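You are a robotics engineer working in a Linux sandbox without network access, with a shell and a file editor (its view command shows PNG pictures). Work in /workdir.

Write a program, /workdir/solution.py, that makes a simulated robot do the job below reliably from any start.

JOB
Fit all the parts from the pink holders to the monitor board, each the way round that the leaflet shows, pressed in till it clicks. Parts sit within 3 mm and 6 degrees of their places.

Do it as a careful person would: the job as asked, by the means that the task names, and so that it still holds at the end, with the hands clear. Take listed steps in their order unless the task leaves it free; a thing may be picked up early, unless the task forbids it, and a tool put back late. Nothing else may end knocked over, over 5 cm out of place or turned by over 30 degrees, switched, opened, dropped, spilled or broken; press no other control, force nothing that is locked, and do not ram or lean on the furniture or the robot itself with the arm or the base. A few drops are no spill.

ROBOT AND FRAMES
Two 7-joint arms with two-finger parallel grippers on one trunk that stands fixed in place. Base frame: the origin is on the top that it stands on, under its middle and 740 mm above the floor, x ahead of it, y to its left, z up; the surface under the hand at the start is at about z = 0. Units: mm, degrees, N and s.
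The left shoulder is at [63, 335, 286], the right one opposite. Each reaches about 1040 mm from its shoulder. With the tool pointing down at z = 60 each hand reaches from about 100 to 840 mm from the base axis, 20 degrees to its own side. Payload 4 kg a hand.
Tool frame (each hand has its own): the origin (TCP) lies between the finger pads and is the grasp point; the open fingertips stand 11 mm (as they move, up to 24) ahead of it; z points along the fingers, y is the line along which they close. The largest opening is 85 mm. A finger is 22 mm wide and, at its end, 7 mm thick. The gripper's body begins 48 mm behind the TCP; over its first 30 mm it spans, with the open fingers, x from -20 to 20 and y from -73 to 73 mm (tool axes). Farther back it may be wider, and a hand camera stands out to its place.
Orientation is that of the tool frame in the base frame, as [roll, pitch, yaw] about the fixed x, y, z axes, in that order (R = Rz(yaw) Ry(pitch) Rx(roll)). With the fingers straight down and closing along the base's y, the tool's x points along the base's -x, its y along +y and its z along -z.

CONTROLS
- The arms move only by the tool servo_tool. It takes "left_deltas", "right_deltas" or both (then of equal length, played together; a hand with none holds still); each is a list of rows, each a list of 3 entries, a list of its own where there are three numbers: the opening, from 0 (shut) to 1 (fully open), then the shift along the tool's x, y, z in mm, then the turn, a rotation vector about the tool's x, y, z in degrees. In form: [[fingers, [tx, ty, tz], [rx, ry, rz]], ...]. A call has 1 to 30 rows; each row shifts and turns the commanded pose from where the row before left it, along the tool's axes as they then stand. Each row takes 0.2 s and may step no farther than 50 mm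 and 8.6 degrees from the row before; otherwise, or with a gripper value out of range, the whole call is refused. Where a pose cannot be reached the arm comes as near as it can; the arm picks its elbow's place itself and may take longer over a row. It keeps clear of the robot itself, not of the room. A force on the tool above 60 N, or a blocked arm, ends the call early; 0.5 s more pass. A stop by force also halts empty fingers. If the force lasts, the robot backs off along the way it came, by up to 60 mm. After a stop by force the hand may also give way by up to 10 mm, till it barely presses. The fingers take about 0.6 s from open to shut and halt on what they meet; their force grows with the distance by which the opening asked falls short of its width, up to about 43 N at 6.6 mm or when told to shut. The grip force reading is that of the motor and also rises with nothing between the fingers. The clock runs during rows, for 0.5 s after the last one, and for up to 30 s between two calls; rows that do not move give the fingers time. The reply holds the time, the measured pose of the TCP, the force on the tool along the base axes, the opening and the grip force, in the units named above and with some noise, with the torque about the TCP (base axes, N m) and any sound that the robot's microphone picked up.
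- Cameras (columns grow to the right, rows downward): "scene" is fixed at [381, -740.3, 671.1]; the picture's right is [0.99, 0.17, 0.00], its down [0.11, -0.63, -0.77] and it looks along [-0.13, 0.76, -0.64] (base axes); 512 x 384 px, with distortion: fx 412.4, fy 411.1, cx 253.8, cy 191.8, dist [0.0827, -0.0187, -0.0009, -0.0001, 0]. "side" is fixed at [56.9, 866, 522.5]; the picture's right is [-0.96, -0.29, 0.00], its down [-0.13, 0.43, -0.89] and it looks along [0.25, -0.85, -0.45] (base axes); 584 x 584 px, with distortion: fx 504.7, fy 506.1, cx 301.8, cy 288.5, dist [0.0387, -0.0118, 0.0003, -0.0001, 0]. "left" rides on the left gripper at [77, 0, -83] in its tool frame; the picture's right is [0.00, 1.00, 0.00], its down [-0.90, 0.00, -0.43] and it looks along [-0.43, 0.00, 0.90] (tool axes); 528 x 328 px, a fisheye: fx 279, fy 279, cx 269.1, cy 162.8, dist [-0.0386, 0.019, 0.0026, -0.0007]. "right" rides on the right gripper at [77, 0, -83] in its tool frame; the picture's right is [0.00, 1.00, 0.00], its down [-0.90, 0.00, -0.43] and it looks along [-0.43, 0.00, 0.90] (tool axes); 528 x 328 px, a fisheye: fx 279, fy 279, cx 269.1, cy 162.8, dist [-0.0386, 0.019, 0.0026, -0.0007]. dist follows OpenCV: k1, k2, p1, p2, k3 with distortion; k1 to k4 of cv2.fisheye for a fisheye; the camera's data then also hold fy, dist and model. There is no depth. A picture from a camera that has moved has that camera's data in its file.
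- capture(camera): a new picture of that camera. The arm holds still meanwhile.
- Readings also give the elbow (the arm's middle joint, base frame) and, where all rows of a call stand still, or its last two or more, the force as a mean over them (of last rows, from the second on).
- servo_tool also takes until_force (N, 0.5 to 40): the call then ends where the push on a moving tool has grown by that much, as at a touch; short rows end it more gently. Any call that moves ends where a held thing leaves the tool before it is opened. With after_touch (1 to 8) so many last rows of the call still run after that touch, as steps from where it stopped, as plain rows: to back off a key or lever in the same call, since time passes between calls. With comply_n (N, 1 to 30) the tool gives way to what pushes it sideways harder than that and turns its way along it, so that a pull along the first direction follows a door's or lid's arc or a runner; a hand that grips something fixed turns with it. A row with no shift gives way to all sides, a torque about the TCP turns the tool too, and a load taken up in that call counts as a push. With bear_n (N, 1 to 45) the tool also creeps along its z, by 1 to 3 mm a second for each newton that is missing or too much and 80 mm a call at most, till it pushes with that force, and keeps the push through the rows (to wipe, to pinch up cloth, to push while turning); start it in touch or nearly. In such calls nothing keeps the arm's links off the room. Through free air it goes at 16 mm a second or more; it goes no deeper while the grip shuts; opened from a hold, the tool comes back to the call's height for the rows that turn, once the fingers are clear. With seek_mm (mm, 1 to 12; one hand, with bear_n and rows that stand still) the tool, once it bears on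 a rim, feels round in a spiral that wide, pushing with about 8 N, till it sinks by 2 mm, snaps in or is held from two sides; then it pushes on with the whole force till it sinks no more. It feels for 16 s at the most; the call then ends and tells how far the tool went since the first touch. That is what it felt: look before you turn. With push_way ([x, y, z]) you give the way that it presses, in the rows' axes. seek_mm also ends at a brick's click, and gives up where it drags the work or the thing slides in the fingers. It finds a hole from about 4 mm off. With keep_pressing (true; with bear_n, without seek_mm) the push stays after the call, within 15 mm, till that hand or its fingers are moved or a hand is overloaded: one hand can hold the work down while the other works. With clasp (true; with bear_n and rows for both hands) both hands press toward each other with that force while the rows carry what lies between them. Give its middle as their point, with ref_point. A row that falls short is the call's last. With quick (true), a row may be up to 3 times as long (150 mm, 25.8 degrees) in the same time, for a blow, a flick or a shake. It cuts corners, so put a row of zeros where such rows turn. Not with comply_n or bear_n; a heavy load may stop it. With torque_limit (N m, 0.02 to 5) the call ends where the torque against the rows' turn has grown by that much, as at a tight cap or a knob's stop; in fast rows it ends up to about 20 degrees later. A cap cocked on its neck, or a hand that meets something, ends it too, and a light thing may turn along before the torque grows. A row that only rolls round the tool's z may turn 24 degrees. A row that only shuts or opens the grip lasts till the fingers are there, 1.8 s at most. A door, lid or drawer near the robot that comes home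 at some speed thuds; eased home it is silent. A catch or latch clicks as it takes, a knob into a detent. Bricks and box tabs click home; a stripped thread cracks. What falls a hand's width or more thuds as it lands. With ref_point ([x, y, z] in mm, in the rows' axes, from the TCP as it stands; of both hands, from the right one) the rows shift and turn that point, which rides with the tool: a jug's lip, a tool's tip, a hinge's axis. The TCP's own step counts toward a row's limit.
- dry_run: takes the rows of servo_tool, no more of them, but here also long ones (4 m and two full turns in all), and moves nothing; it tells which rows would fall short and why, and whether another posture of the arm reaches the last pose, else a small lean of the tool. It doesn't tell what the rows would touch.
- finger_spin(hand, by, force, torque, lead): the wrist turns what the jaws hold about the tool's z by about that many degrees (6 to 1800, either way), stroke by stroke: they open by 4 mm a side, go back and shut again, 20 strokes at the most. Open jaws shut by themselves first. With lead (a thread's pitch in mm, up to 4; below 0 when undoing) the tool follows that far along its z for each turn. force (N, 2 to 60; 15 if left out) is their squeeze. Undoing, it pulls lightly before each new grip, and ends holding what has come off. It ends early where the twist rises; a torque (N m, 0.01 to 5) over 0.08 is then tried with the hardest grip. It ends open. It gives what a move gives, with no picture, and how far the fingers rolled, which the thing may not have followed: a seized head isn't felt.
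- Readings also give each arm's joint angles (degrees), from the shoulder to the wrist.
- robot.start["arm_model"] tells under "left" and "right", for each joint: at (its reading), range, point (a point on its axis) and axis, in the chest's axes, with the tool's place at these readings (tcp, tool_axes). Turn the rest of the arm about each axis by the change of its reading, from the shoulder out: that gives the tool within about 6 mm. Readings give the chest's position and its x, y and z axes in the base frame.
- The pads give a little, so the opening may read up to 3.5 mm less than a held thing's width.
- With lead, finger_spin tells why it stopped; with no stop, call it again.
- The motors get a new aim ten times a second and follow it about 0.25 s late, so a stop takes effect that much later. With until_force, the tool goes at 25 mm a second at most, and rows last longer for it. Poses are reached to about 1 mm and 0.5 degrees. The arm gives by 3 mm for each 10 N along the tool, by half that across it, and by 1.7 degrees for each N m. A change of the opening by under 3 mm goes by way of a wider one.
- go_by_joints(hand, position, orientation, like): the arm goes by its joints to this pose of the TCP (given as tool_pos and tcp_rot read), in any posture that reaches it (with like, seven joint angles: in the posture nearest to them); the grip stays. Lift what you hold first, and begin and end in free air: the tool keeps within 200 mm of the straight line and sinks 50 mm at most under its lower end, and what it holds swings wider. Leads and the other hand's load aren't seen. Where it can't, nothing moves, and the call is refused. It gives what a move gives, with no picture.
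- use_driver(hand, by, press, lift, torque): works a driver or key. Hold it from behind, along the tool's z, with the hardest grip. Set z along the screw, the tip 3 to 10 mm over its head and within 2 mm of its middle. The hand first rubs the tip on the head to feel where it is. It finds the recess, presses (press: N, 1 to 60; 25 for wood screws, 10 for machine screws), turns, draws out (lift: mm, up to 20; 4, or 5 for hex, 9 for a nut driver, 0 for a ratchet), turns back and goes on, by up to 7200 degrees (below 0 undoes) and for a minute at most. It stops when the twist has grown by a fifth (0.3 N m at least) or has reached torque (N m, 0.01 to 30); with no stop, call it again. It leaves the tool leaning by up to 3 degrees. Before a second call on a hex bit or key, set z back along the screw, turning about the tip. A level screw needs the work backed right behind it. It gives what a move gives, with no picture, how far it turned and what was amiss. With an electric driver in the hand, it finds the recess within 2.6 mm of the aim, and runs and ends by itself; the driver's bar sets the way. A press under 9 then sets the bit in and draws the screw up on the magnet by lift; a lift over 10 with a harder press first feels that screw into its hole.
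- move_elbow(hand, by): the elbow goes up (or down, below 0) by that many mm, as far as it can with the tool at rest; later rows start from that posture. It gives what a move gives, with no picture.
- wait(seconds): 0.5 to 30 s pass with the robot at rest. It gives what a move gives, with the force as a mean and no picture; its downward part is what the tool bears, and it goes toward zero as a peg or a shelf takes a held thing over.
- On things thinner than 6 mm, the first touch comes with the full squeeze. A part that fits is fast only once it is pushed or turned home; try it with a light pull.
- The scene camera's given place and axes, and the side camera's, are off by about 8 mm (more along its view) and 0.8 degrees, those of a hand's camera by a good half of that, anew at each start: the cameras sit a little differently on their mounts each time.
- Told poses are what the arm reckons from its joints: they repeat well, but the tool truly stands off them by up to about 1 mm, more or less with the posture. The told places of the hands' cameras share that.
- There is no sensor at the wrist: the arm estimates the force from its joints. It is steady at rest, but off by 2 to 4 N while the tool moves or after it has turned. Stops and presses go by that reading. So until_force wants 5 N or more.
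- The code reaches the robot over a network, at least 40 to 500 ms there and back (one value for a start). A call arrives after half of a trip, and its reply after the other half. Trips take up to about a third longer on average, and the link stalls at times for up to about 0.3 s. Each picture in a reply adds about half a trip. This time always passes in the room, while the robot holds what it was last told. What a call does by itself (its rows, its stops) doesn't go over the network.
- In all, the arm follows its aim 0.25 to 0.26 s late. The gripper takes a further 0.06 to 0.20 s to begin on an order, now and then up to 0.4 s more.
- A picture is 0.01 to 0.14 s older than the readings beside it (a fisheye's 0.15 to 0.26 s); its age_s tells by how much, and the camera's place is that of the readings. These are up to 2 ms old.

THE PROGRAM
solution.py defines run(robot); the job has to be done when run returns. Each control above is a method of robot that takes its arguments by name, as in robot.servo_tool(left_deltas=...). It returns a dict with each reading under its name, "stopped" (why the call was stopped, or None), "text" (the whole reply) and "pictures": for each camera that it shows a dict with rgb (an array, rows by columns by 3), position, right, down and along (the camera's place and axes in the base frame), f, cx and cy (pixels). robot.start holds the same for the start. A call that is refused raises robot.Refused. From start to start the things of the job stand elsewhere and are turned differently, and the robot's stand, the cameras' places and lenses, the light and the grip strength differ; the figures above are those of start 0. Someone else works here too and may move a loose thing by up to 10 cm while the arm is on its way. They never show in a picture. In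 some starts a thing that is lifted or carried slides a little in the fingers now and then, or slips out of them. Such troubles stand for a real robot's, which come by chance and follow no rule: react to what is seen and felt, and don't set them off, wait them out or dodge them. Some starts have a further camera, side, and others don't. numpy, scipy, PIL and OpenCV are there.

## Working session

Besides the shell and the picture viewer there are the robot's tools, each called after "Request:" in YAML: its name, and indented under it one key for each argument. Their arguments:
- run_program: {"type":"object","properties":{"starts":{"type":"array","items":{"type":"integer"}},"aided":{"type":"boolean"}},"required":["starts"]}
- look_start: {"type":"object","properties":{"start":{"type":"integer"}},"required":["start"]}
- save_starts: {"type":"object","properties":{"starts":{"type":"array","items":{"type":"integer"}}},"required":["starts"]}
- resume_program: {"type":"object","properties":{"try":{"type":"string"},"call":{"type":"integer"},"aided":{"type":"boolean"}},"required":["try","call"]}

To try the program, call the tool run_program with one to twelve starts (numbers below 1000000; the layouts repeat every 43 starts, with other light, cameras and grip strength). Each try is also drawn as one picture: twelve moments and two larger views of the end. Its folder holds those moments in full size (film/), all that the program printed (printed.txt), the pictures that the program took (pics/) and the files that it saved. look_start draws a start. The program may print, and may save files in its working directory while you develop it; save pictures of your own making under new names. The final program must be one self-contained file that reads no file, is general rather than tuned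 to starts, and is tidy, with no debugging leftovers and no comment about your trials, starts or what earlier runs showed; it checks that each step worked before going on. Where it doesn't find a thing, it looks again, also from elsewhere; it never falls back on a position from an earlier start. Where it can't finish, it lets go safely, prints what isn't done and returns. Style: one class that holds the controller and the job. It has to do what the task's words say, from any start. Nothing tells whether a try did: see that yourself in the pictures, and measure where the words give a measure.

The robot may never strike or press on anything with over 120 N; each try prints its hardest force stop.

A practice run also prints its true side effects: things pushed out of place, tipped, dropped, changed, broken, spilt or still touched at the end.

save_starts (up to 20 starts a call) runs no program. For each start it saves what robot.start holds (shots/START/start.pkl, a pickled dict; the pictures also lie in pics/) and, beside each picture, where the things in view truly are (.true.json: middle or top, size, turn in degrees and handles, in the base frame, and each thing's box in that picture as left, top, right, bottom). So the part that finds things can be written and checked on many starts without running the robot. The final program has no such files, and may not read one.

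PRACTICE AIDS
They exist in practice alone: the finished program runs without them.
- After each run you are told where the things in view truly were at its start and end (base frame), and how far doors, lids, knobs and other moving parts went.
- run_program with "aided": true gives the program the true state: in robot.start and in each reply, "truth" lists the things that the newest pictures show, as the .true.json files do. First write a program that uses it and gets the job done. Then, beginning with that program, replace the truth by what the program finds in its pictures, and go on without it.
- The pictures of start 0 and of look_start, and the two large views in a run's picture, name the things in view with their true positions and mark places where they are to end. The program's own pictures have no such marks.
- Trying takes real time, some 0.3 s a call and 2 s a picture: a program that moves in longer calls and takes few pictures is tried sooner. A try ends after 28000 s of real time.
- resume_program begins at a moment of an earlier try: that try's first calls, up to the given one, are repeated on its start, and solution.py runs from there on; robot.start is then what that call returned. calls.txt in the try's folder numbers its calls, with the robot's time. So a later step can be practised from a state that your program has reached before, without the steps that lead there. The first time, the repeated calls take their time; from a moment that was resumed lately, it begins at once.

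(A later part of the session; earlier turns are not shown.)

```bash
cd /workdir && cat src/f_plan.py; cat tools/tail.py tools/build.py tools/o.sh
```

```text
# ---------------------------------------------------------------- routes

TRAVEL_FLOOR = 62
ARM_GIRTH = 52 * np.array([(1, 0, 0), (-1, 0, 0), (0, 1, 0), (0, -1, 0), (0, 0, -1)])
# From roomy to tight: margin beside the fingers, opening beyond the part's width, and the cost of so little room.
FITS = (3, 14, 0), (2, 8, 0.25), (1, 4, 1.2)


def room_among(things):
    """Height maps of the things: as they are, for gripping beside them, and for travelling over them."""
    heights = height_map(things)
    return SimpleNamespace(heights=heights, nearby=ndimage.maximum_filter(heights, 81),
                           gripping=[widened(heights, margin) for margin, _, _ in FITS],
                           travel=np.maximum(widened(heights, 6) + 6, TRAVEL_FLOOR))


def arm_is_clear(arm, room):
    return clearance(room.travel, (arm[:, :, None] + ARM_GIRTH).reshape(len(arm), -1, 3)) > 0


def clear_postures(hand, tool, room):
    joints, costs = postures(hand, tool)
    clear = arm_is_clear(arm_at(hand, joints)[1], room) if len(joints) else []
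    return joints[clear], costs[clear]


def lifted(tool, points, room):
    """The tool's pose raised till its points are free to travel."""
    return pose((0, 0, max(0, 5 - clearance(room.travel, apply(tool, points))))) @ tool


def joint_gap(first, second):
    return np.abs(first - second).max(-1)


def postures_over(hand, above, below, room):
    """The postures at the upper pose from which the hand can go straight to the lower one, with their costs."""
    (joints, costs), (lower, lower_costs) = clear_postures(hand, above, room), clear_postures(hand, below, room)
    onward = np.where(joint_gap(joints[:, None], lower) < 30, lower_costs, np.inf).min(1, initial=np.inf)
    costs = np.maximum(costs, onward)
    order = np.argsort(costs)[:np.isfinite(costs).sum()]
    return joints[order], costs[order]


def hop_is_clear(hand, first, second, points, room):
    """Whether the arm may go from one (joints, tool pose) to another with all joints turning evenly."""
    tools, arm = arm_at(hand, np.linspace(first[0], second[0], int(joint_gap(first[0], second[0]) / 1.5) + 3))
    path = tools[:, :3, 3]
    path += np.linspace(first[1][:3, 3] - path[0], 0, len(path))
    if path[:, 2].min() < path[[0, -1], 2].min() - 35:
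        return False
    if np.linalg.norm(path - np.linspace(path[0], path[-1], len(path)), axis=1).max() > 175:
        return False
    return arm_is_clear(arm, room)[2:].all() and clearance(room.travel, apply(tools[1:], points)).min() > 0


def plan_route(hand, start, goal, below, points, room, refused):
    """The (joints, tool pose) stops on a short, low and clear way from the start to the goal pose, or None."""
    ends, end_costs = postures_over(hand, goal, below, room)
    chosen = []
    for index, joints in enumerate(ends):
        if len(chosen) < 6 and all(joint_gap(joints, ends[other]) > 30 for other in chosen):
            chosen.append(index)
    if not chosen:
        return None
    ends = ends[chosen]
    stops, tolls = [start] + [(joints, goal) for joints in ends], [0, *(60 * end_costs[chosen])]
    wanted = [(start[0], start[1])] + [(joints, goal) for joints in ends[:3]]
    for end, share in itertools.product(ends[:3], (0.25, 0.5, 0.75)):
        joints = start[0] + share * (end - start[0])
        wanted.append((joints, lifted(arm_at(hand, joints)[0][0], points, room)))
    wanted += [(like, yawed(yaw, (x, y * SIDES[hand], 130)) @ DOWN) for like in (start[0], ends[0])
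               for x, y in ((300, 130), (330, 400)) for yaw in range(0, 360, 90)]
    for (like, tool), rise in itertools.product(wanted, (15, 70, 180)):
        tool = pose((0, 0, rise)) @ tool
        joints, costs = clear_postures(hand, tool, room)
        if len(joints) and tool[2, 3] < 520:
            stops.append((joints[(joint_gap(joints, like) + 10 * costs).argmin()], tool))
            tolls.append(30 + max(0, tool[2, 3] - max(start[1][2, 3], goal[2, 3])))
    joints = np.array([stop[0] for stop in stops])
    still_to_go = (joint_gap(joints[:, None], ends) + tolls[1:len(ends) + 1]).min(1)
    still_to_go[1:len(ends) + 1] = 0
    queue, reached = [(0, 0, [0])], set()
    while queue:
        _, cost, route = heapq.heappop(queue)
        last = route[-1]
        if last in reached or len(route) == 2 and any(joint_gap(joints[last], other) < 8 for other in refused):
            continue
        if last and not hop_is_clear(hand, stops[route[-2]], stops[last], points, room):
            continue
        if 1 <= last <= len(ends):
            return [stops[index] for index in route[1:]]
        reached.add(last)
        for index, total in enumerate(cost + joint_gap(joints, joints[last]) + tolls):
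            if index not in reached:
                heapq.heappush(queue, (total + still_to_go[index], total, route + [index]))
    return None


def plan_views(hand, joints, point, room, things, turn):
    """Three tool poses from which a hand's camera sees a point from different sides, and their cost."""
    options, outward = [], unit((point - shoulder(hand)) * (1, 1, 0))
    for yaw, aside, lean in itertools.product(range(0, 360, 30), (-80, -40, 0, 40, 80), (0, 22)):
        tool = pose(turn=lean * np.cross((0, 0, 1), outward)) @ yawed(yaw + turn) @ DOWN
        sight = tool[:3, :3] @ yawed(aside)[:3, :3] @ (-0.5, 0, 0.866)
        tool[:3, 3] = point - 195 * sight - tool[:3, :3] @ CAMERA
        rise = lifted(tool, hand_points(FULL_OPENING, 12), room)[2, 3] - tool[2, 3]
        tool[2, 3] += rise
        eye = apply(tool, CAMERA)
        hidden = any(cast(shape, apply(inverse(place), eye), unit(point - eye)[None] @ place[:3, :3])[0][0]
                     < math.dist(point, eye) - 25 for shape, place in things)
        reachable, costs = clear_postures(hand, tool, room) if rise < 50 and not hidden else ([], [])
        if len(reachable):
            cost = 0.3 * costs[0] + rise / 30 + lean / 40 + (abs(sight[2] + 0.84) / 0.12) ** 2
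            options.append((tool, reachable[0], cost, unit(sight * (1, 1, 0))))
    if len(options) < 3:
        return [], np.inf
    tools, stances, costs, sides = (np.array(column) for column in zip(*options))
    chosen, total = [], 0
    for _ in range(3):
        costs_now = costs + joint_gap(stances, joints) / 120
        index = costs_now.argmin()
        chosen.append(tools[index])
        total, joints = total + costs_now[index], stances[index]
        costs = costs + 3 * np.maximum(0, sides @ sides[index]) ** 2 + 0.3 * (1 + sides @ sides[index])
    return chosen, total


# ---------------------------------------------------------------- grips

def symmetry(kind):
    return 24 if kind in ROUND else 2 if kind in EITHER_WAY else 1


@lru_cache(None)
def grips(kind):
    """The ways to hold a part, grouped by how the tool is turned in the part's frame.

    A group's shifts lead, in the tool's axes, from the part's centre to the TCP. A grip costs little where
    the pads touch a wide patch, well inside their edges and over the part's axis.
    """
    shape, groups = model(kind), []
    points, step = shell(shape.solids, 1) - shape.centre, 1 if min(shape.size) < 6 else 1.5
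    for heading, lean in itertools.product(range(0, 360 // symmetry(kind), 90), np.arange(-180, 180, 7.5)):
        tool = yawed(heading, shape.centre) @ pose(turn=(0, lean, 0)) @ DOWN
        local = points @ tool[:3, :3]
        width = 2 * local[:, 1].max()
        face = local[local[:, 1] > width / 2 - 0.25] * (1, 0, 1)
        face = face[np.linspace(0, len(face) - 1, min(len(face), 157)).astype(int)]
        reach, first = min(np.abs(face[:, 0]).max() + 9, 22), face[:, 2].min() - tip(width)
        shifts = np.array(list(itertools.product(spaced(-reach, reach, 1.3 * step), [0], first + np.arange(1, 28, step))))
        pad = face - shifts[:, None]
        inside = np.minimum(11 - np.abs(pad[..., 0]), tip(width) - pad[..., 2])
        weight = np.clip(inside / 1.5, 1e-9, 1)
        weight /= weight.sum(1, keepdims=True)
        middle = weight @ face
        spread = np.sqrt(np.maximum(0, weight @ (face ** 2).sum(1) - (middle ** 2).sum(1)))
        lever = np.linalg.norm((middle @ tool[:3, :3].T)[:, :2], axis=1)
        costs = (0.04 * np.maximum(0, 8 - inside.max(1)) ** 2 + 3 / (spread + 0.5) + 1.5 * (lever / (spread + 1)) ** 2
                 + 0.3 * ((middle - shifts)[:, 0] / 11) ** 2 + width / 80)
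        keep = (inside.max(1) > 1.2) & (costs < 5) & (local[:, 2].min() - shifts[:, 2] > tip(width) - 48)
        if keep.any():
            groups.append(SimpleNamespace(tool=tool, lean=lean, width=width, shifts=shifts[keep], costs=costs[keep]))
    return groups


def way_out(tool):
    """The direction nearest to straight up in which the open fingers slide off a part."""
    return unit((0, 0, 1) - tool[2, 1] * tool[:3, 1])


def opening_for(width, extra):
    return min(FULL_OPENING, math.ceil(width + extra))


def finger_room(tool, width, shifts, room):
    """For each shift of a tool pose, the cost of the room round the hand and the opening that fits there."""
    costs, openings, offsets = np.full(len(shifts), np.inf), np.zeros(len(shifts)), shifts @ tool[:3, :3].T
    steps = (0,) if abs(tool[2, 1]) < 0.1 else (0, 10, 25)
    for (_, extra, toll), heights in zip(FITS, room.gripping):
        opening = opening_for(width, extra)
        points = apply(tool, np.vstack([hand_points(opening, 4), shell(finger_solids(width)[:2], 4)]))
        points = np.vstack([points + step * way_out(tool) for step in steps])
        points = points[points[:, 2] + offsets[:, 2].min() < height_at(room.nearby, points) + 3]
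        chosen = np.flatnonzero(np.isinf(costs) & (points[:, 2].min(initial=1e3) + offsets[:, 2] > 0.7))
        gap = clearance(heights, points + offsets[chosen, None])
        costs[chosen] = np.where(gap > 0.7, toll + 0.1 * np.maximum(0, 2.5 - gap) ** 2, np.inf)
        openings[chosen] = opening
    return costs, openings


def pose_above(tool, points, room):
    """The pose from which the fingers come down on a part, and to which they go back."""
    above = tool
    for _ in range(3):
        above = pose(way_out(tool) * (lifted(above, points, room)[2, 3] - above[2, 3]) / way_out(tool)[2]) @ above
    return above


def hold_costs(tool, width, shifts, room):
    """By hand and shift, what it costs to come down to a tool pose and to go up again; and the openings."""
    tight, openings = finger_room(tool, width, shifts, room)
    awkward = np.full(len(SIDES), np.inf)
    if np.isfinite(tight).any():
        below = tool @ pose(np.median(shifts[tight < tight.min() + 1], 0))
        above = pose((0, 0, 20)) @ pose_above(below, hand_points(opening_for(width, 14), 12), room)
        if above[2, 3] - below[2, 3] < 150:
            awkward = [postures_over(hand, above, below, room)[1].min(initial=np.inf) for hand in SIDES]
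    return tight + 0.3 * np.array(awkward)[:, None], openings


def equivalent(place, count):
    return np.array([place @ yawed(angle) for angle in range(0, 360, 360 // count)])


def leaning_cost(tools, steepest, dislike):
    """The cost of a tool's tilt, and of the slant of the line along which its fingers close."""
    tilt, slant = np.degrees([np.arccos(np.clip(-tools[..., 2, 2], -1, 1)), np.arcsin(np.abs(tools[..., 2, 1]))])
    return np.where((tilt < steepest) & (slant < 35), (tilt / dislike) ** 2 + (slant / 20) ** 2, np.inf)


def site(kind, place, room, steepest, dislike, unknown_spin=False):
    """What it costs to hold a part at a place with the tool tilted by no more than the steepest angle.

    The costs of a group of grips, by equivalent pose of the part, hand and shift, are worked out on demand.
    With an unknown spin, the place has to suit the part however its pins turn out to stand.
    """
    groups, places = grips(kind), equivalent(place, symmetry(kind))
    tools = places @ np.array([group.tool for group in groups])[:, None]
    leaning = leaning_cost(tools, steepest, dislike)

    @lru_cache(None)
    def costs(index):
        group = groups[index]
        total = np.full((len(places), len(SIDES), len(group.shifts)), np.inf)
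        openings = np.zeros((len(places), len(group.shifts)))
        for variant in np.flatnonzero(np.isfinite(leaning[index])):
            total[variant], openings[variant] = hold_costs(tools[index, variant], group.width, group.shifts, room)
        if unknown_spin:
            total = np.minimum(*np.split(total, 2)).max(0)
        return total + leaning[index, :, None, None], openings

    return SimpleNamespace(places=places, least=leaning.min(1), costs=costs)


def plan_grip(kind, source, target, tolls, limit=14):
    """The best grip that suits two sites, or None. The tolls are further costs by hand and group."""
    groups, best = grips(kind), None
    bounds = source.least + target.least + tolls.min(0) + [group.costs.min() for group in groups]
    for index in np.argsort(bounds):
        if bounds[index] + 0.3 > limit:
            break
        group, (taking, openings) = groups[index], source.costs(index)
        if np.isinf(taking).all():
            continue
        giving = target.costs(index)[0]
        total = taking.min(0) + giving.min(0) + group.costs + tolls[:, index, None]
        if total.min() < limit:
            limit, (side, shift) = total.min(), np.unravel_index(total.argmin(), total.shape)
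            first, second = taking[:, side, shift].argmin(), giving[:, side, shift].argmin()
            best = SimpleNamespace(
                kind=kind, cost=limit, hand=list(SIDES)[side], key=(side, index), width=group.width,
                tool=group.tool @ pose(group.shifts[shift]), opening=openings[first, shift],
                source=source.places[first], target=target.places[second])
    return best


def free_spots(bench, room, near, count):
    """Places on the bare bench with room all round, the roomiest and nearest first."""
    grid = bench_grid(2.5)
    space = 2.5 * ndimage.distance_transform_edt(np.pad(bench & (height_at(room.heights, grid) == 0), 1))[1:-1, 1:-1]
    score = np.minimum(space, 70) - 0.04 * np.linalg.norm(grid - near, axis=2) - 0.2 * np.maximum(0, 200 - grid[..., 0])
    spots = []
    for _ in range(count):
        spots.append(grid.reshape(-1, 3)[score.argmax()])
        score[np.linalg.norm(grid - spots[-1], axis=2) < 110] = -1e3
    return spots


def resting_places(kind, spots):
    """Poses in which a part could be put down at these spots, the upright ones first."""
    turns = resting_turns(kind)[::2]
    turns = turns[(turns[:, 2, 2] > -0.2) & ((turns[:, 2, 2] < 0.99) | (kind not in TOP_HEAVY))]
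    turns = distinct(kind, turns, turns[:, 2, 2], 60)
    places = np.array([pose(spot - turn[:3, :3] @ model(kind).centre) @ turn for turn in turns for spot in spots])
    places[:, 2, 3] -= lowest(kind, places)
    return places


def plan_detour(kind, source, seat, tolls, places, room):
    """A grip that moves a part to one of the places: if it can be, to one from which a grip reaches the seat."""
    best, least, found = None, np.inf, 0
    for place in places:
        rest = site(kind, place, room, 63, 50)
        first = plan_grip(kind, source, rest, tolls)
        if first:
            second = plan_grip(kind, rest, seat, 0 * tolls) if seat else first
            total = first.cost + 1.5 * (second.cost if second else 50)
            best, least = (first, total) if total < least else (best, least)
            found += second is not None
        if found == 6:
            break
    return best


# ======== development harness
import pickle as _pk, time as _tm, builtins as _bi, os as _os, traceback as _tb, copy as _cp
np.set_printoptions(precision=1, suppress=True, linewidth=200)
_out = open('out.txt', 'w')
_S = SimpleNamespace(calls=0, log=[], events=[], job=None, truth={}, spent={}, t0=_tm.time())
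def dbg(*a):
    _bi.print(f'[{_S.calls}]', *a, file=_out, flush=True)
def print(*a):
    dbg('!!', *a); _bi.print(f'[{_S.calls}]', *a)
_KIND={'cell sensing card':'card','display module':'display','purple controller module':'controller','silver knob':'knob','round black buzzer':'buzzer','red clock module':'clock','blue relay':'relay','red blade fuse':'red fuse','yellow blade fuse':'yellow fuse','orange terminal plug':'orange plug','green terminal plug':'green plug'}
class _Proxy:
    def __init__(s, r):
        s.r, s.start, s.Refused = r, r.start, r.Refused
    def __getattr__(s, name):
        def f(**k):
            _S.calls += 1
            t0 = _tm.time()
            try: rep = getattr(s.r, name)(**k)
            except s.r.Refused as e:
                _S.log.append((name, k, str(e))); dbg('REFUSED', name, str(e)[:200], k.get('position'), k.get('like')); raise
            _S.log.append((name, k, {a: b for a, b in rep.items() if a != 'text'}))
            e = _S.spent.setdefault(name, [0, 0]); e[0] += 1; e[1] = round(e[1] + _tm.time() - t0, 1)
            if name == 'capture': _S.truth = rep.get('truth') or []
            h = k.get('hand') or next((h for h in SIDES if h + '_deltas' in k), None)
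            if h:
                o = {a: (np.round(b, 2).tolist() if a == 'push_way' else b) for a, b in k.items() if a not in ('hand', 'position', 'orientation', 'like', h + '_deltas')}
                extra = [str(b) for a, b in rep.items() if 'went since' in a or a == h + '_mean force']
                dbg('   ', name[:5], h[0], o or '', 't', rep['t'], rep[h + '_tool_pos'], 'F', rep[h + '_ft_force'], 'op', rep[h + '_opening'], rep[h + '_grasp_force'],
                    *extra, 'HEARD ' + rep['heard'] if 'heard' in rep else '', (rep['stopped'] or '')[11:90],
                    np.array(rep[h + '_joint angles']).round().astype(int) if name[0] == 'g' else '')
            elif 'heard' in rep: dbg('    HEARD', name, rep['heard'])
            return rep
        return f
def _desc(kind, T):
    c = apply(T, model(kind).centre); s = f"{c} yaw {math.degrees(math.atan2(T[1,0],T[0,0])):.1f} tilt {math.degrees(math.acos(np.clip(T[2,2],-1,1))):.0f}"
    ts = [t for t in _S.truth if _KIND.get(t['name']) == kind]
    if ts:
        t = min(ts, key=lambda t: math.dist(t['centre'], c)); s += f" | err {c - t['centre']} yaw {t['yaw']} tilt {t['tilt']}"
    return s
def _wrap(name, show):
    g = globals(); f = g[name]
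    def w(*a, **k):
        t = _tm.time(); r = f(*a, **k); txt = show(r, *a)
        if txt: dbg('  ', name, txt, '%.1fs' % (_tm.time() - t))
        return r
    g[name] = w
def _part(r, views, kind, *a):
    return f'{kind} none' if r is None else f'{kind} q {r.quality:.2f} e {r.edges:.2f} {_desc(kind, r.place)}'
_wrap('spot_part', _part); _wrap('fit_part', _part)
_wrap('track', lambda r, views, kind, place, *a: _part(r, views, kind) + f' moved {apply(inverse(place) @ r.place, model(kind).centre) - model(kind).centre} {rotation_of(inverse(place) @ r.place)}')
_wrap('calibrate', lambda r, *a: f'{r[0][:3,3]} {rotation_of(r[0])} board {r[1][:2,3]} n {r[2]}')
_wrap('pin_spin', lambda r, *a: f'{r}')
def _wrapm(name, show, before=None):
    f = getattr(BoardAssembly, name)
    def w(self, *a, **k):
        if before: before(self, *a)
        t = _tm.time(); r = f(self, *a, **k); txt = show and show(self, r, *a)
        if txt: dbg('  ', name, txt, '%.1fs' % (_tm.time() - t))
        return r
    setattr(BoardAssembly, name, w)
def _tilt(T): return round(math.degrees(math.acos(np.clip(-T[2, 2], -1, 1))))
_wrapm('choose_grip', lambda s, r, *a: 'NONE' if r[0] is None else f"direct {r[1]} {r[0].hand} cost {r[0].cost:.1f} w {r[0].width:.0f} lean {grips(r[0].kind)[r[0].key[1]].lean} tilts {_tilt(r[0].source @ r[0].tool)} {_tilt(r[0].target @ r[0].tool)} open {r[0].opening} tip {apply(r[0].tool, [0, 0, tip(r[0].width)])} to {r[0].target[:3,3]}")
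_wrapm('refit_board', lambda s, r, *a: 'NONE' if r is None else f'{r[:3,3]} {rotation_of(yawed(90) @ r).round(2).tolist()}')
_wrapm('press', lambda s, r, T, *a: f'{r} off {s.tool(s.held.hand)[:3,3] - T[:3,3]}', lambda s, T, *a: dbg('   seated', T[:3, 3], 'off', s.tool(s.held.hand)[:3,3] - T[:3,3], rotation_of(s.tool(s.held.hand) @ inverse(T))))
_KEEP = 'openings parked mounts table_colours board bench leaflet held holders loose fitted surveys doubtful'.split()
def _state(s, *a):
    _S.events.append((_S.calls, _cp.deepcopy({k: getattr(s, k) for k in _KEEP})))
def _attempt(s, kind, *a):
    if STOP and len(s.fitted) >= STOP: raise StopIteration
    _state(s); dbg('=====', len(s.fitted), kind, 'real %.0f s' % (_tm.time() - _S.t0))
_wrapm('attempt', None, _attempt); _wrapm('insert', None, _state); _wrapm('pick_up', None, _state); _wrapm('aim', None, _state)
_wrapm('survey', lambda s, r: f'leaflet {s.leaflet[:2,3]} holders {[p[:2,3] for _, p in s.holders]} parts {len(s.loose)}')
def run(robot):
    job = _S.job = BoardAssembly(_Proxy(robot))
    _S.log.append(('start', {}, {a: b for a, b in robot.start.items() if a != 'pictures'}))
    if RESUME:
        events = _pk.load(open(f'/workdir/runs/{RESUME[0]}/log.pkl', 'rb'))[1]
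        _S.calls, state = [e for e in events if e[0] == RESUME[1]][0]
        job.__dict__.update(state); job.room = room_among(job.things())
    if FIRST: STEPS[:] = [STEPS[i] for i in FIRST] + [s for i, s in enumerate(STEPS) if i not in FIRST]
    try: job.run()
    except StopIteration: pass
    except Exception:
        dbg(_tb.format_exc()); raise
    finally:
        _state(job); dbg('real %.0f s' % (_tm.time() - _S.t0), _S.spent); _pk.dump((_S.log, _S.events), open('log.pkl', 'wb'))
import sys,glob
s=''.join(open(f).read() for f in sorted(glob.glob('/workdir/src/[a-z]_*.py')))
if sys.argv[1]=='dev':
    s+=open('/workdir/tools/tail.py').read()
    o=dict(a.split('=') for a in sys.argv[2:])
    s+=f"RESUME={tuple([o['resume'].split(':')[0],int(o['resume'].split(':')[1])]) if 'resume' in o else None}\nSTOP={o.get('stop')}\nFIRST=[{o.get('first','')}]\n"
    if 'extra' in o: s+=open(o['extra']).read()
open('/workdir/solution.py','w').write(s); compile(s,'s','exec'); print(len(s.splitlines()),'lines')
#!/bin/bash
# o.sh RUN FROM TO : condensed log between calls
awk -v a=$2 -v b=$3 '{n=substr($1,2)+0; if (n>=a && n<=b) print}' /workdir/runs/$1/out.txt | grep -v "${4:- go_by}" | sed -e 's/  */ /g' -e "s/row [0-9]* ([a-z]* hand): //" -e 's/the force on the tool changed.*/TOUCH/' | cut -c1-200
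```

```bash
cd /workdir && cat src/d_vision.py
```

```text
# ---------------------------------------------------------------- pictures

def project(view, points):
    local = (points - view.pose[:3, 3]) @ view.pose[:3, :3]
    radius = np.hypot(local[..., 0], local[..., 1]) + 1e-9
    angle = np.arctan2(radius, local[..., 2])
    bent = angle * np.polyval([*view.dist[::-1], 1], angle * angle)
    return local[..., :2] * (bent / radius)[..., None] * view.focal + view.centre


def rays_of(view, pixels):
    offset = (pixels - view.centre) / view.focal
    bent = np.linalg.norm(offset, axis=-1, keepdims=True) + 1e-9
    angle = bent
    for _ in range(4):
        angle = bent / np.polyval([*view.dist[::-1], 1], angle * angle)
    return np.concatenate([offset / bent * np.sin(angle), np.cos(angle)], -1) @ view.pose[:3, :3].T


def sample(image, pixels, order=cv2.INTER_LINEAR):
    """The image's values at a 2D array of pixel positions; zero outside."""
    return cv2.remap(image, pixels.astype(np.float32), None, order)


def first_met(view, rays, things):
    """How far each ray goes till it meets the camera's own fingers or a (shape, pose) thing, and what material."""
    nearest, material = np.full(len(rays), np.inf), np.zeros(len(rays), int)
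    for shape, place in [view.fingers, *things]:
        eye, local = apply(inverse(place), view.pose[:3, 3]), rays @ place[:3, :3]
        passing = np.linalg.norm(np.cross(local, shape.centre - eye), axis=1)
        chosen = np.flatnonzero(passing < np.linalg.norm(shape.size) / 2)
        if len(chosen):
            distance, face = cast(shape, eye, local[chosen])
            nearer = distance < nearest[chosen]
            nearest[chosen[nearer]], material[chosen[nearer]] = distance[nearer], shape.material[face[nearer] // 3]
    return nearest, material


def colour_bins(rgb):
    """Sorts colours by brightness and by two colour differences, most finely near grey."""
    root = np.sqrt(np.clip(rgb, 0, 290) + 6)
    level = root.mean(-1)
    tint = np.clip(24 + 7.5 * np.arcsinh(np.diff(root) / level[..., None] / 0.15), 0, 47).astype(int)
    return (level.astype(int) * 48 + tint[..., 0]) * 48 + tint[..., 1]


@lru_cache(None)
def densities():
    """For each material, how likely each colour bin is under the room's light and shade."""
    random, count, rows = np.random.default_rng(0), 60000, []
    for colour, darkest, gloss in MATERIALS.values():
        lit = colour * random.uniform(darkest, 1.25, (count, 1)) * random.normal(1, 0.02 + gloss / 800, (count, 3))
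        bins = colour_bins(lit + random.exponential(1, (count, 1)) * gloss + random.normal(0, 2, (count, 3)))
        counts = np.bincount(bins, minlength=18 * 48 * 48).reshape(18, 48, 48)
        rows.append(ndimage.gaussian_filter(counts / count, 0.7).ravel())
    return np.array(rows, np.float32)


def belief(own, other):
    """From -1 (surely the other density's colour) to 1 (surely its own)."""
    return (own - other) / (own + other + 2e-5)


def table_colour(rgb):
    """The colour of the lit table in a picture, or None where too little of it shows."""
    pixels = rgb[::3, ::3].reshape(-1, 3).astype(float) + 1
    red, blue = pixels[:, 0] / pixels[:, 1], pixels[:, 2] / pixels[:, 1]
    pixels = pixels[(red > 0.62) & (red < 0.92) & (blue > 1.02) & (blue < 1.3) & (pixels[:, 1] > 55)]
    if len(pixels) < 500:
        return None
    return np.median(pixels / pixels[:, 1:2], 0) * np.percentile(pixels[:, 1], 70)


# ---------------------------------------------------------------- fitting a model's edges

LEVEL = 5, 5, 0.01, 0.01, 0.01, 10


def find_edges(view, shape, place, reach, things=(), step=1.5):
    """Looks across each visible edge of the placed shape, up to reach pixels, for the edge in the picture.

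    Gives the edges' points, their offsets in pixels, the offsets' change per mm of shift, and their strengths.
    """
    eye = view.pose[:3, 3]
    local_eye = apply(inverse(place), eye)
    points, along = outline(shape, local_eye, step)
    points, along = apply(place, points), along @ place[:3, :3].T
    pixels = project(view, points)
    tangent = project(view, points + 0.1 * along) - pixels
    across = unit(tangent[:, ::-1] * [1, -1])
    distance = np.linalg.norm(points - eye, axis=1)
    rays = rays_of(view, pixels[:, None] + np.array([-2.2, -0.4, 0.4, 2.2])[:, None] * across[:, None]).reshape(-1, 3)
    face = cast(shape, local_eye, rays @ place[:3, :3])[1].reshape(-1, 4)
    material = np.where(face < 0, -1, shape.material[face // 3])
    keep = cast(shape, local_eye, unit(points - eye) @ place[:3, :3])[0] > distance - 0.08
    crease = (face[:, 1] % 3 != face[:, 2] % 3) & (face[:, 0] == face[:, 1]) & (face[:, 2] == face[:, 3])
    keep &= (material[:, 1] != material[:, 2]) | crease
    keep &= first_met(view, rays, things)[0].reshape(-1, 4).min(1) > distance - 2
    keep &= np.linalg.norm(tangent, axis=1) * distance > 0.03 * view.focal[0]
    keep &= (pixels > 6).all(1) & (pixels < np.array(view.rgb.shape[1::-1]) - 7).all(1)
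    points, pixels, across, material = points[keep], pixels[keep], across[keep], material[keep]
    if not len(points):
        return points, np.zeros(0), points, np.zeros(0)
    steps = np.arange(-reach - 0.75, reach + 0.76, 0.25)
    profile = sample(view.smooth, pixels[:, None] + steps[:, None] * across[:, None], cv2.INTER_CUBIC)
    change = profile[:, 4:] - profile[:, :-4]
    strength = np.linalg.norm(change, axis=2)
    colours = np.sqrt([colour for colour, _, _ in MATERIALS.values()])
    expected = unit(colours[material[:, 2]] - colours[material[:, 1]])
    known = (material[:, 1:3] >= 0).all(1) & (material[:, 1] != material[:, 2])
    known &= (material[:, 1:3] != SILVER).all(1)
    strength *= np.where(known[:, None], np.clip((unit(change) * expected[:, None]).sum(2) + 0.5, 0.1, 1), 1)
    steps, rows = steps[2:-2], np.arange(len(points))
    peaks = (strength[:, 1:-1] >= strength[:, :-2]) & (strength[:, 1:-1] >= strength[:, 2:])
    best = 1 + (strength[:, 1:-1] * peaks * (1 - 0.5 * (steps[1:-1] / reach) ** 2)).argmax(1)
    before, peak, after = (strength[rows, best + k] for k in (-1, 0, 1))
    offset = steps[best] + 0.125 * np.clip((before - after) / (before - 2 * peak + after - 1e-9), -1, 1)
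    slope = np.stack([((project(view, points + 0.1 * axis) - pixels) * across).sum(1) * 10 for axis in np.eye(3)], 1)
    return points, offset, slope, np.clip(peak * peaks[rows, best - 1] / 0.7 - 0.2, 0, 1)


def robust_solve(matrix, wanted, weight, scale, spread, so_far):
    """Least squares that shrugs off rows beyond the scale; so_far + result is held near zero by the spread."""
    result, prior = np.zeros(len(spread)), 1 / np.asarray(spread, float) ** 2
    for _ in range(8):
        weighted = matrix.T * weight / (1 + ((matrix @ result - wanted) / scale) ** 2)
        result = np.linalg.solve(weighted @ matrix + np.diag(prior), weighted @ wanted - prior * so_far)
    return result


def fit_edges(views, shape, place, spread, reaches=(2.5, 2, 1.5), things=(), step=1.5, axes=np.eye(3)):
    """Refines a pose, and tells what share of the model's edges then lies on edges of the pictures.

    The spread says how far the pose may shift along and turn about the axes. With several views each may
    be a little out of place, as the arm's true pose depends on its posture.
    """
    frame = np.kron(np.eye(2), axes)
    spread = np.r_[spread, np.full(3 * len(views), 0.25 if len(views) > 1 else 1e-3)]
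    total, share = np.zeros(len(spread)), 0.0
    for reach in reaches:
        pivot, rows, wanted, weight = apply(place, shape.centre), [], [], []
        for index, view in enumerate(views):
            own = slice(6 + 3 * index, 9 + 3 * index)
            points, offset, slope, strength = find_edges(view, shape, pose(total[own]) @ place, reach, things, step)
            rows.append(np.c_[np.c_[slope, np.radians(np.cross(points - pivot, slope))] @ frame,
                              np.zeros((len(points), 3 * len(views)))])
            rows[-1][:, own] = slope
            wanted.append(offset)
            weight.append(strength)
        rows, wanted, weight = np.vstack(rows), np.concatenate(wanted), np.concatenate(weight)
        change = robust_solve(rows, wanted, weight, reach / 3, spread, total)
        total += change
        place = pose(pivot + axes @ change[:3], axes @ change[3:6]) @ pose(-pivot) @ place
        share = (weight * np.exp(-((rows @ change - wanted) / 0.7) ** 2)).sum() / (len(weight) + 10)
    return place, share


# ---------------------------------------------------------------- searching for a part's pose

@lru_cache(None)
def surface(kind, step):
    """A part's surface points, and from which of 300 directions no other bit of the part hides each."""
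    shape = model(kind)
    result = skin(shape, step * math.sqrt(shape.area) / 20)
    result.directions = sphere(300).astype(np.float32)
    rays = result.directions[:, None] + np.zeros_like(result.normals)
    rays += result.normals * np.maximum(0, 0.1 - (rays * result.normals).sum(2, keepdims=True))
    origins = (result.points + 0.05 * result.normals + np.zeros_like(rays)).reshape(-1, 3)
    result.shown = np.isinf(cast(shape, origins, rays.reshape(-1, 3))[0]).reshape(300, -1) * result.area
    return result


def beliefs(view, points, materials, things):
    """For a grid of points, the belief that each material shows there and not what is known to lie behind.

    The table's layer stands for the holders too. Also tells which of the points the view can see.
    """
    offsets, pixels = points - view.pose[:3, 3], project(view, points)
    nearest, behind = (found.reshape(points.shape[:2]) for found in first_met(view, unit(offsets).reshape(-1, 3), things))
    seen = sample(np.ones(view.rgb.shape[:2], np.float32), pixels) > 0.99
    seen &= ndimage.minimum_filter(nearest, 3) > np.linalg.norm(offsets, axis=2) - 3
    bins, density = colour_bins(sample(view.rgb, pixels, cv2.INTER_CUBIC)), densities()
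    bare = background = density[list({TABLE, PINK} - materials)].max(0)[bins]
    for shift in ((0, 0), (0, 2), (0, -2), (2, 0), (-2, 0)):
        background = np.maximum(background, density[np.roll(behind, shift, (0, 1)), bins])
    layers = np.zeros((len(NAMES), *bins.shape), np.float32)
    layers[TABLE] = seen & (belief(bare, density[WHITE][bins]) > 0.6)
    for index in materials:
        others = density[list(materials - {index})].sum(0)
        layers[index] = seen * belief(density[index][bins], np.maximum(background, 0.3 * others[bins]))
    return layers, seen


def make_patch(view, kind, place, things):
    """The beliefs in a part's materials over a square cut from a view, looking straight at a place."""
    shape, eye = model(kind), view.pose[:3, 3]
    along, scale = unit(place - eye), math.dist(place, eye) / view.focal[0]
    right = unit(np.cross(view.pose[:3, 1], along))
    axes = np.array([right, np.cross(along, right), along])
    half = int((np.linalg.norm(shape.size) / 2 + 16) / scale)
    grid = np.dstack(np.meshgrid(*[np.arange(-half, half + 1)] * 2))
    layers, seen = beliefs(view, place + scale * grid @ axes[:2], set(shape.material), things)
    lens = np.array([[view.focal[0], 0, half], [0, view.focal[0], half], [0, 0, 1]])
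    return SimpleNamespace(eye=eye, lens=lens @ np.c_[axes, -axes @ eye], layers=layers - np.float32(0.15) * seen)


def colour_scores(patches, kind, places, step):
    """For each pose, over how much of the part its colours agree with the patches, less where they don't."""
    shape, points = model(kind), surface(kind, step)
    corners = np.c_[points.points, np.ones(len(points.points))].T.astype(np.float32)
    shiny = points.material == SILVER
    score = np.zeros(len(places))
    for patch in patches:
        size = patch.layers.shape[1]
        toward = unit(np.einsum('ni,nij->nj', patch.eye - apply(places, shape.centre), places[:, :3, :3]))
        toward = toward.astype(np.float32)
        weight = np.maximum(0, toward @ points.normals.T) * points.shown[(toward @ points.directions.T).argmax(1)]
        weight[:, shiny] *= np.clip(2 * places[:, 2, :3] @ points.normals[shiny].T, 0.1, 1)
        u, v, depth = np.swapaxes((patch.lens @ places).astype(np.float32), 0, 1) @ corners
        v = np.clip(v / depth, 0, size - 1) + (points.material * size).astype(np.float32)
        score += (weight * cv2.remap(patch.layers.reshape(-1, size), u / depth, v, cv2.INTER_LINEAR)).sum(1)
    return score / len(patches) / shape.area


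def climb(score, places, pivot, spread, rounds, axes=np.eye(3), count=30):
    """Improves each pose by random trials that narrow round the best of them."""
    random = np.random.default_rng(0)
    for width in np.geomspace(1, 0.2, rounds):
        twists = random.normal(size=(len(places) * count, 6)) * spread * width @ np.kron(np.eye(2), axes).T
        twists[::count] = 0
        trials = np.repeat(places, count, 0)
        centres = apply(trials, pivot)
        trials[:, :3, :3] = Rotation.from_rotvec(twists[:, 3:], degrees=True).as_matrix() @ trials[:, :3, :3]
        trials[:, :3, 3] = centres + twists[:, :3] - trials[:, :3, :3] @ pivot
        scores = score(trials).reshape(-1, count)
        places = trials[np.arange(len(places)) * count + scores.argmax(1)]
    return places, scores.max(1)


def distinct(kind, places, scores, count):
    """The best few poses that look clearly different."""
    places, chosen = places[np.argsort(-scores)], []
    while len(places) and len(chosen) < count:
        chosen.append(places[0])
        agreeing = (places[:, :3, :3] * places[0, :3, :3]).sum(1)
        along = 1 if kind in ROUND else np.abs(agreeing[:, 0]) if kind in EITHER_WAY else agreeing[:, 0]
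        places = places[np.minimum(agreeing[:, 2], along) < 0.92]
    return np.array(chosen)


def turns_with(ups):
    """Orientations that point each of these directions of a part up, at every 15 degrees about the vertical."""
    angles = [(spin, -math.atan2(math.hypot(x, y), z), -math.atan2(y, x)) for x, y, z in ups for spin in np.arange(24) * np.pi / 12]
    turns = np.tile(np.eye(4), (len(angles), 1, 1))
    turns[:, :3, :3] = Rotation.from_euler('ZYZ', angles).as_matrix()
    return turns


@lru_cache(None)
def hull(kind):
    points = shell(SHAPES[kind], 6)
    return points[ConvexHull(points).vertices]


@lru_cache(None)
def resting_turns(kind):
    """The orientations in which a part can rest on a flat surface."""
    planes, centre, ups = ConvexHull(hull(kind)).equations, model(kind).centre, [np.array([0, 0, 1])]
    for normal, offset in zip(planes[:, :3], planes[:, 3]):
        foot = centre - (normal @ centre + offset) * normal
        if (planes @ [*foot, 1]).max() < 0.3 and (ups @ -normal).max() < 0.99:
            ups.append(-normal)
    return turns_with(ups)


def lowest(kind, places):
    return (places[..., 2, :3] @ hull(kind).T).min(-1) + places[..., 2, 3]


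def search_pose(views, kind, near, floors, things, leaning):
    """The part that best explains the views near a place, whichever way up; a good fit has a quality near 1.

    It rests at one of the heights given as floors or, where leaning is allowed, anyhow between them.
    """
    shape = model(kind)
    patches = [make_patch(view, kind, near, things) for view in views]

    def scorer(step, slack):
        def score(trials):
            low = lowest(kind, trials)
            astray = np.maximum(0, np.maximum(min(floors) - low, low - max(floors)) - slack)
            return colour_scores(patches, kind, trials, step) - 0.03 * astray
        return score

    coarse, fine = scorer(3.2, 4), scorer(1.2, 1)
    places = resting_turns(kind).copy()
    places[:, :2, 3] = near[:2] - places[:, :2, :3] @ shape.centre
    places[:, 2, 3] = -lowest(kind, places)
    shifts = np.array([pose(shift) for shift in itertools.product(*[np.linspace(-9, 9, 5)] * 2, floors)])
    scores = np.array([coarse(shift @ places) for shift in shifts])
    places = distinct(kind, shifts[scores.argmax(0)] @ places, scores.max(0), 30)
    places, scores = climb(coarse, places, shape.centre, (2, 2, 0, 0, 0, 7), 4)
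    places, scores = climb(fine, distinct(kind, places, scores, 10), shape.centre, (1, 1, 0, 0, 0, 4), 4)
    finalists = [(place, LEVEL, 0.06) for place in distinct(kind, places, scores, 5)]
    if leaning:
        centre, places = apply(places[scores.argmax()], shape.centre), turns_with(sphere(110))
        places[:, :3, 3] = centre - places[:, :3, :3] @ shape.centre
        places = np.vstack([distinct(kind, places, coarse(places), 30), [place for place, _, _ in finalists]])
        places, scores = climb(coarse, places, shape.centre, (2, 2, 2, 7, 7, 7), 6)
        places, scores = climb(fine, distinct(kind, places, scores, 6), shape.centre, (0.8, 0.8, 0.8, 4, 4, 4), 8)
        places = [*distinct(kind, places, scores, 4), finalists[0][0]]
        finalists += [(place, (5, 5, 5, 15, 15, 15), 0) for place in places]
    results = []
    for place, spread, bonus in finalists:
        place, share = fit_edges(views, shape, place, spread, things=things)
        results.append(SimpleNamespace(kind=kind, place=place, quality=fine(place[None])[0] + share + bonus, edges=share))
    return max(results, key=lambda part: part.quality)


def track(views, kind, place, spread, things, axes=np.eye(3)):
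    """The part that best explains the views close to a pose where it is expected."""
    shape = model(kind)
    patches = [make_patch(view, kind, apply(place, shape.centre), things) for view in views]
    found = climb(lambda trials: colour_scores(patches, kind, trials, 1.2), np.array([place] * 3), shape.centre, spread, 7, axes)
    results = []
    for start, bonus in ((place, 0.08), (found[0][found[1].argmax()], 0)):
        fitted, share = fit_edges(views, shape, start, spread, (3, 2, 1.5), things, axes=axes)
        quality = colour_scores(patches, kind, fitted[None], 1.2)[0] + share + bonus
        results.append(SimpleNamespace(kind=kind, place=fitted, quality=quality, edges=share))
    return max(results, key=lambda part: part.quality)


def pin_spin(view, place):
    """How far a buzzer at about this pose is turned about its axis, by where the view shows its pins."""
    place = fit_edges([view], body(SHAPES['buzzer'][:1]), place, (2, 2, 2, 2, 2, 2), (6, 4, 2.5, 1.5))[0]

    def support(trial):
        _, offset, _, strength = find_edges(view, model('pins'), trial, 1.5, [(body(SHAPES['buzzer'][:1]), trial)], 0.7)
        return (strength * np.exp(-(offset / 0.8) ** 2)).sum()

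    return 2 * ndimage.gaussian_filter1d([support(place @ yawed(angle)) for angle in range(0, 180, 2)], 1.5, mode='wrap').argmax()
```

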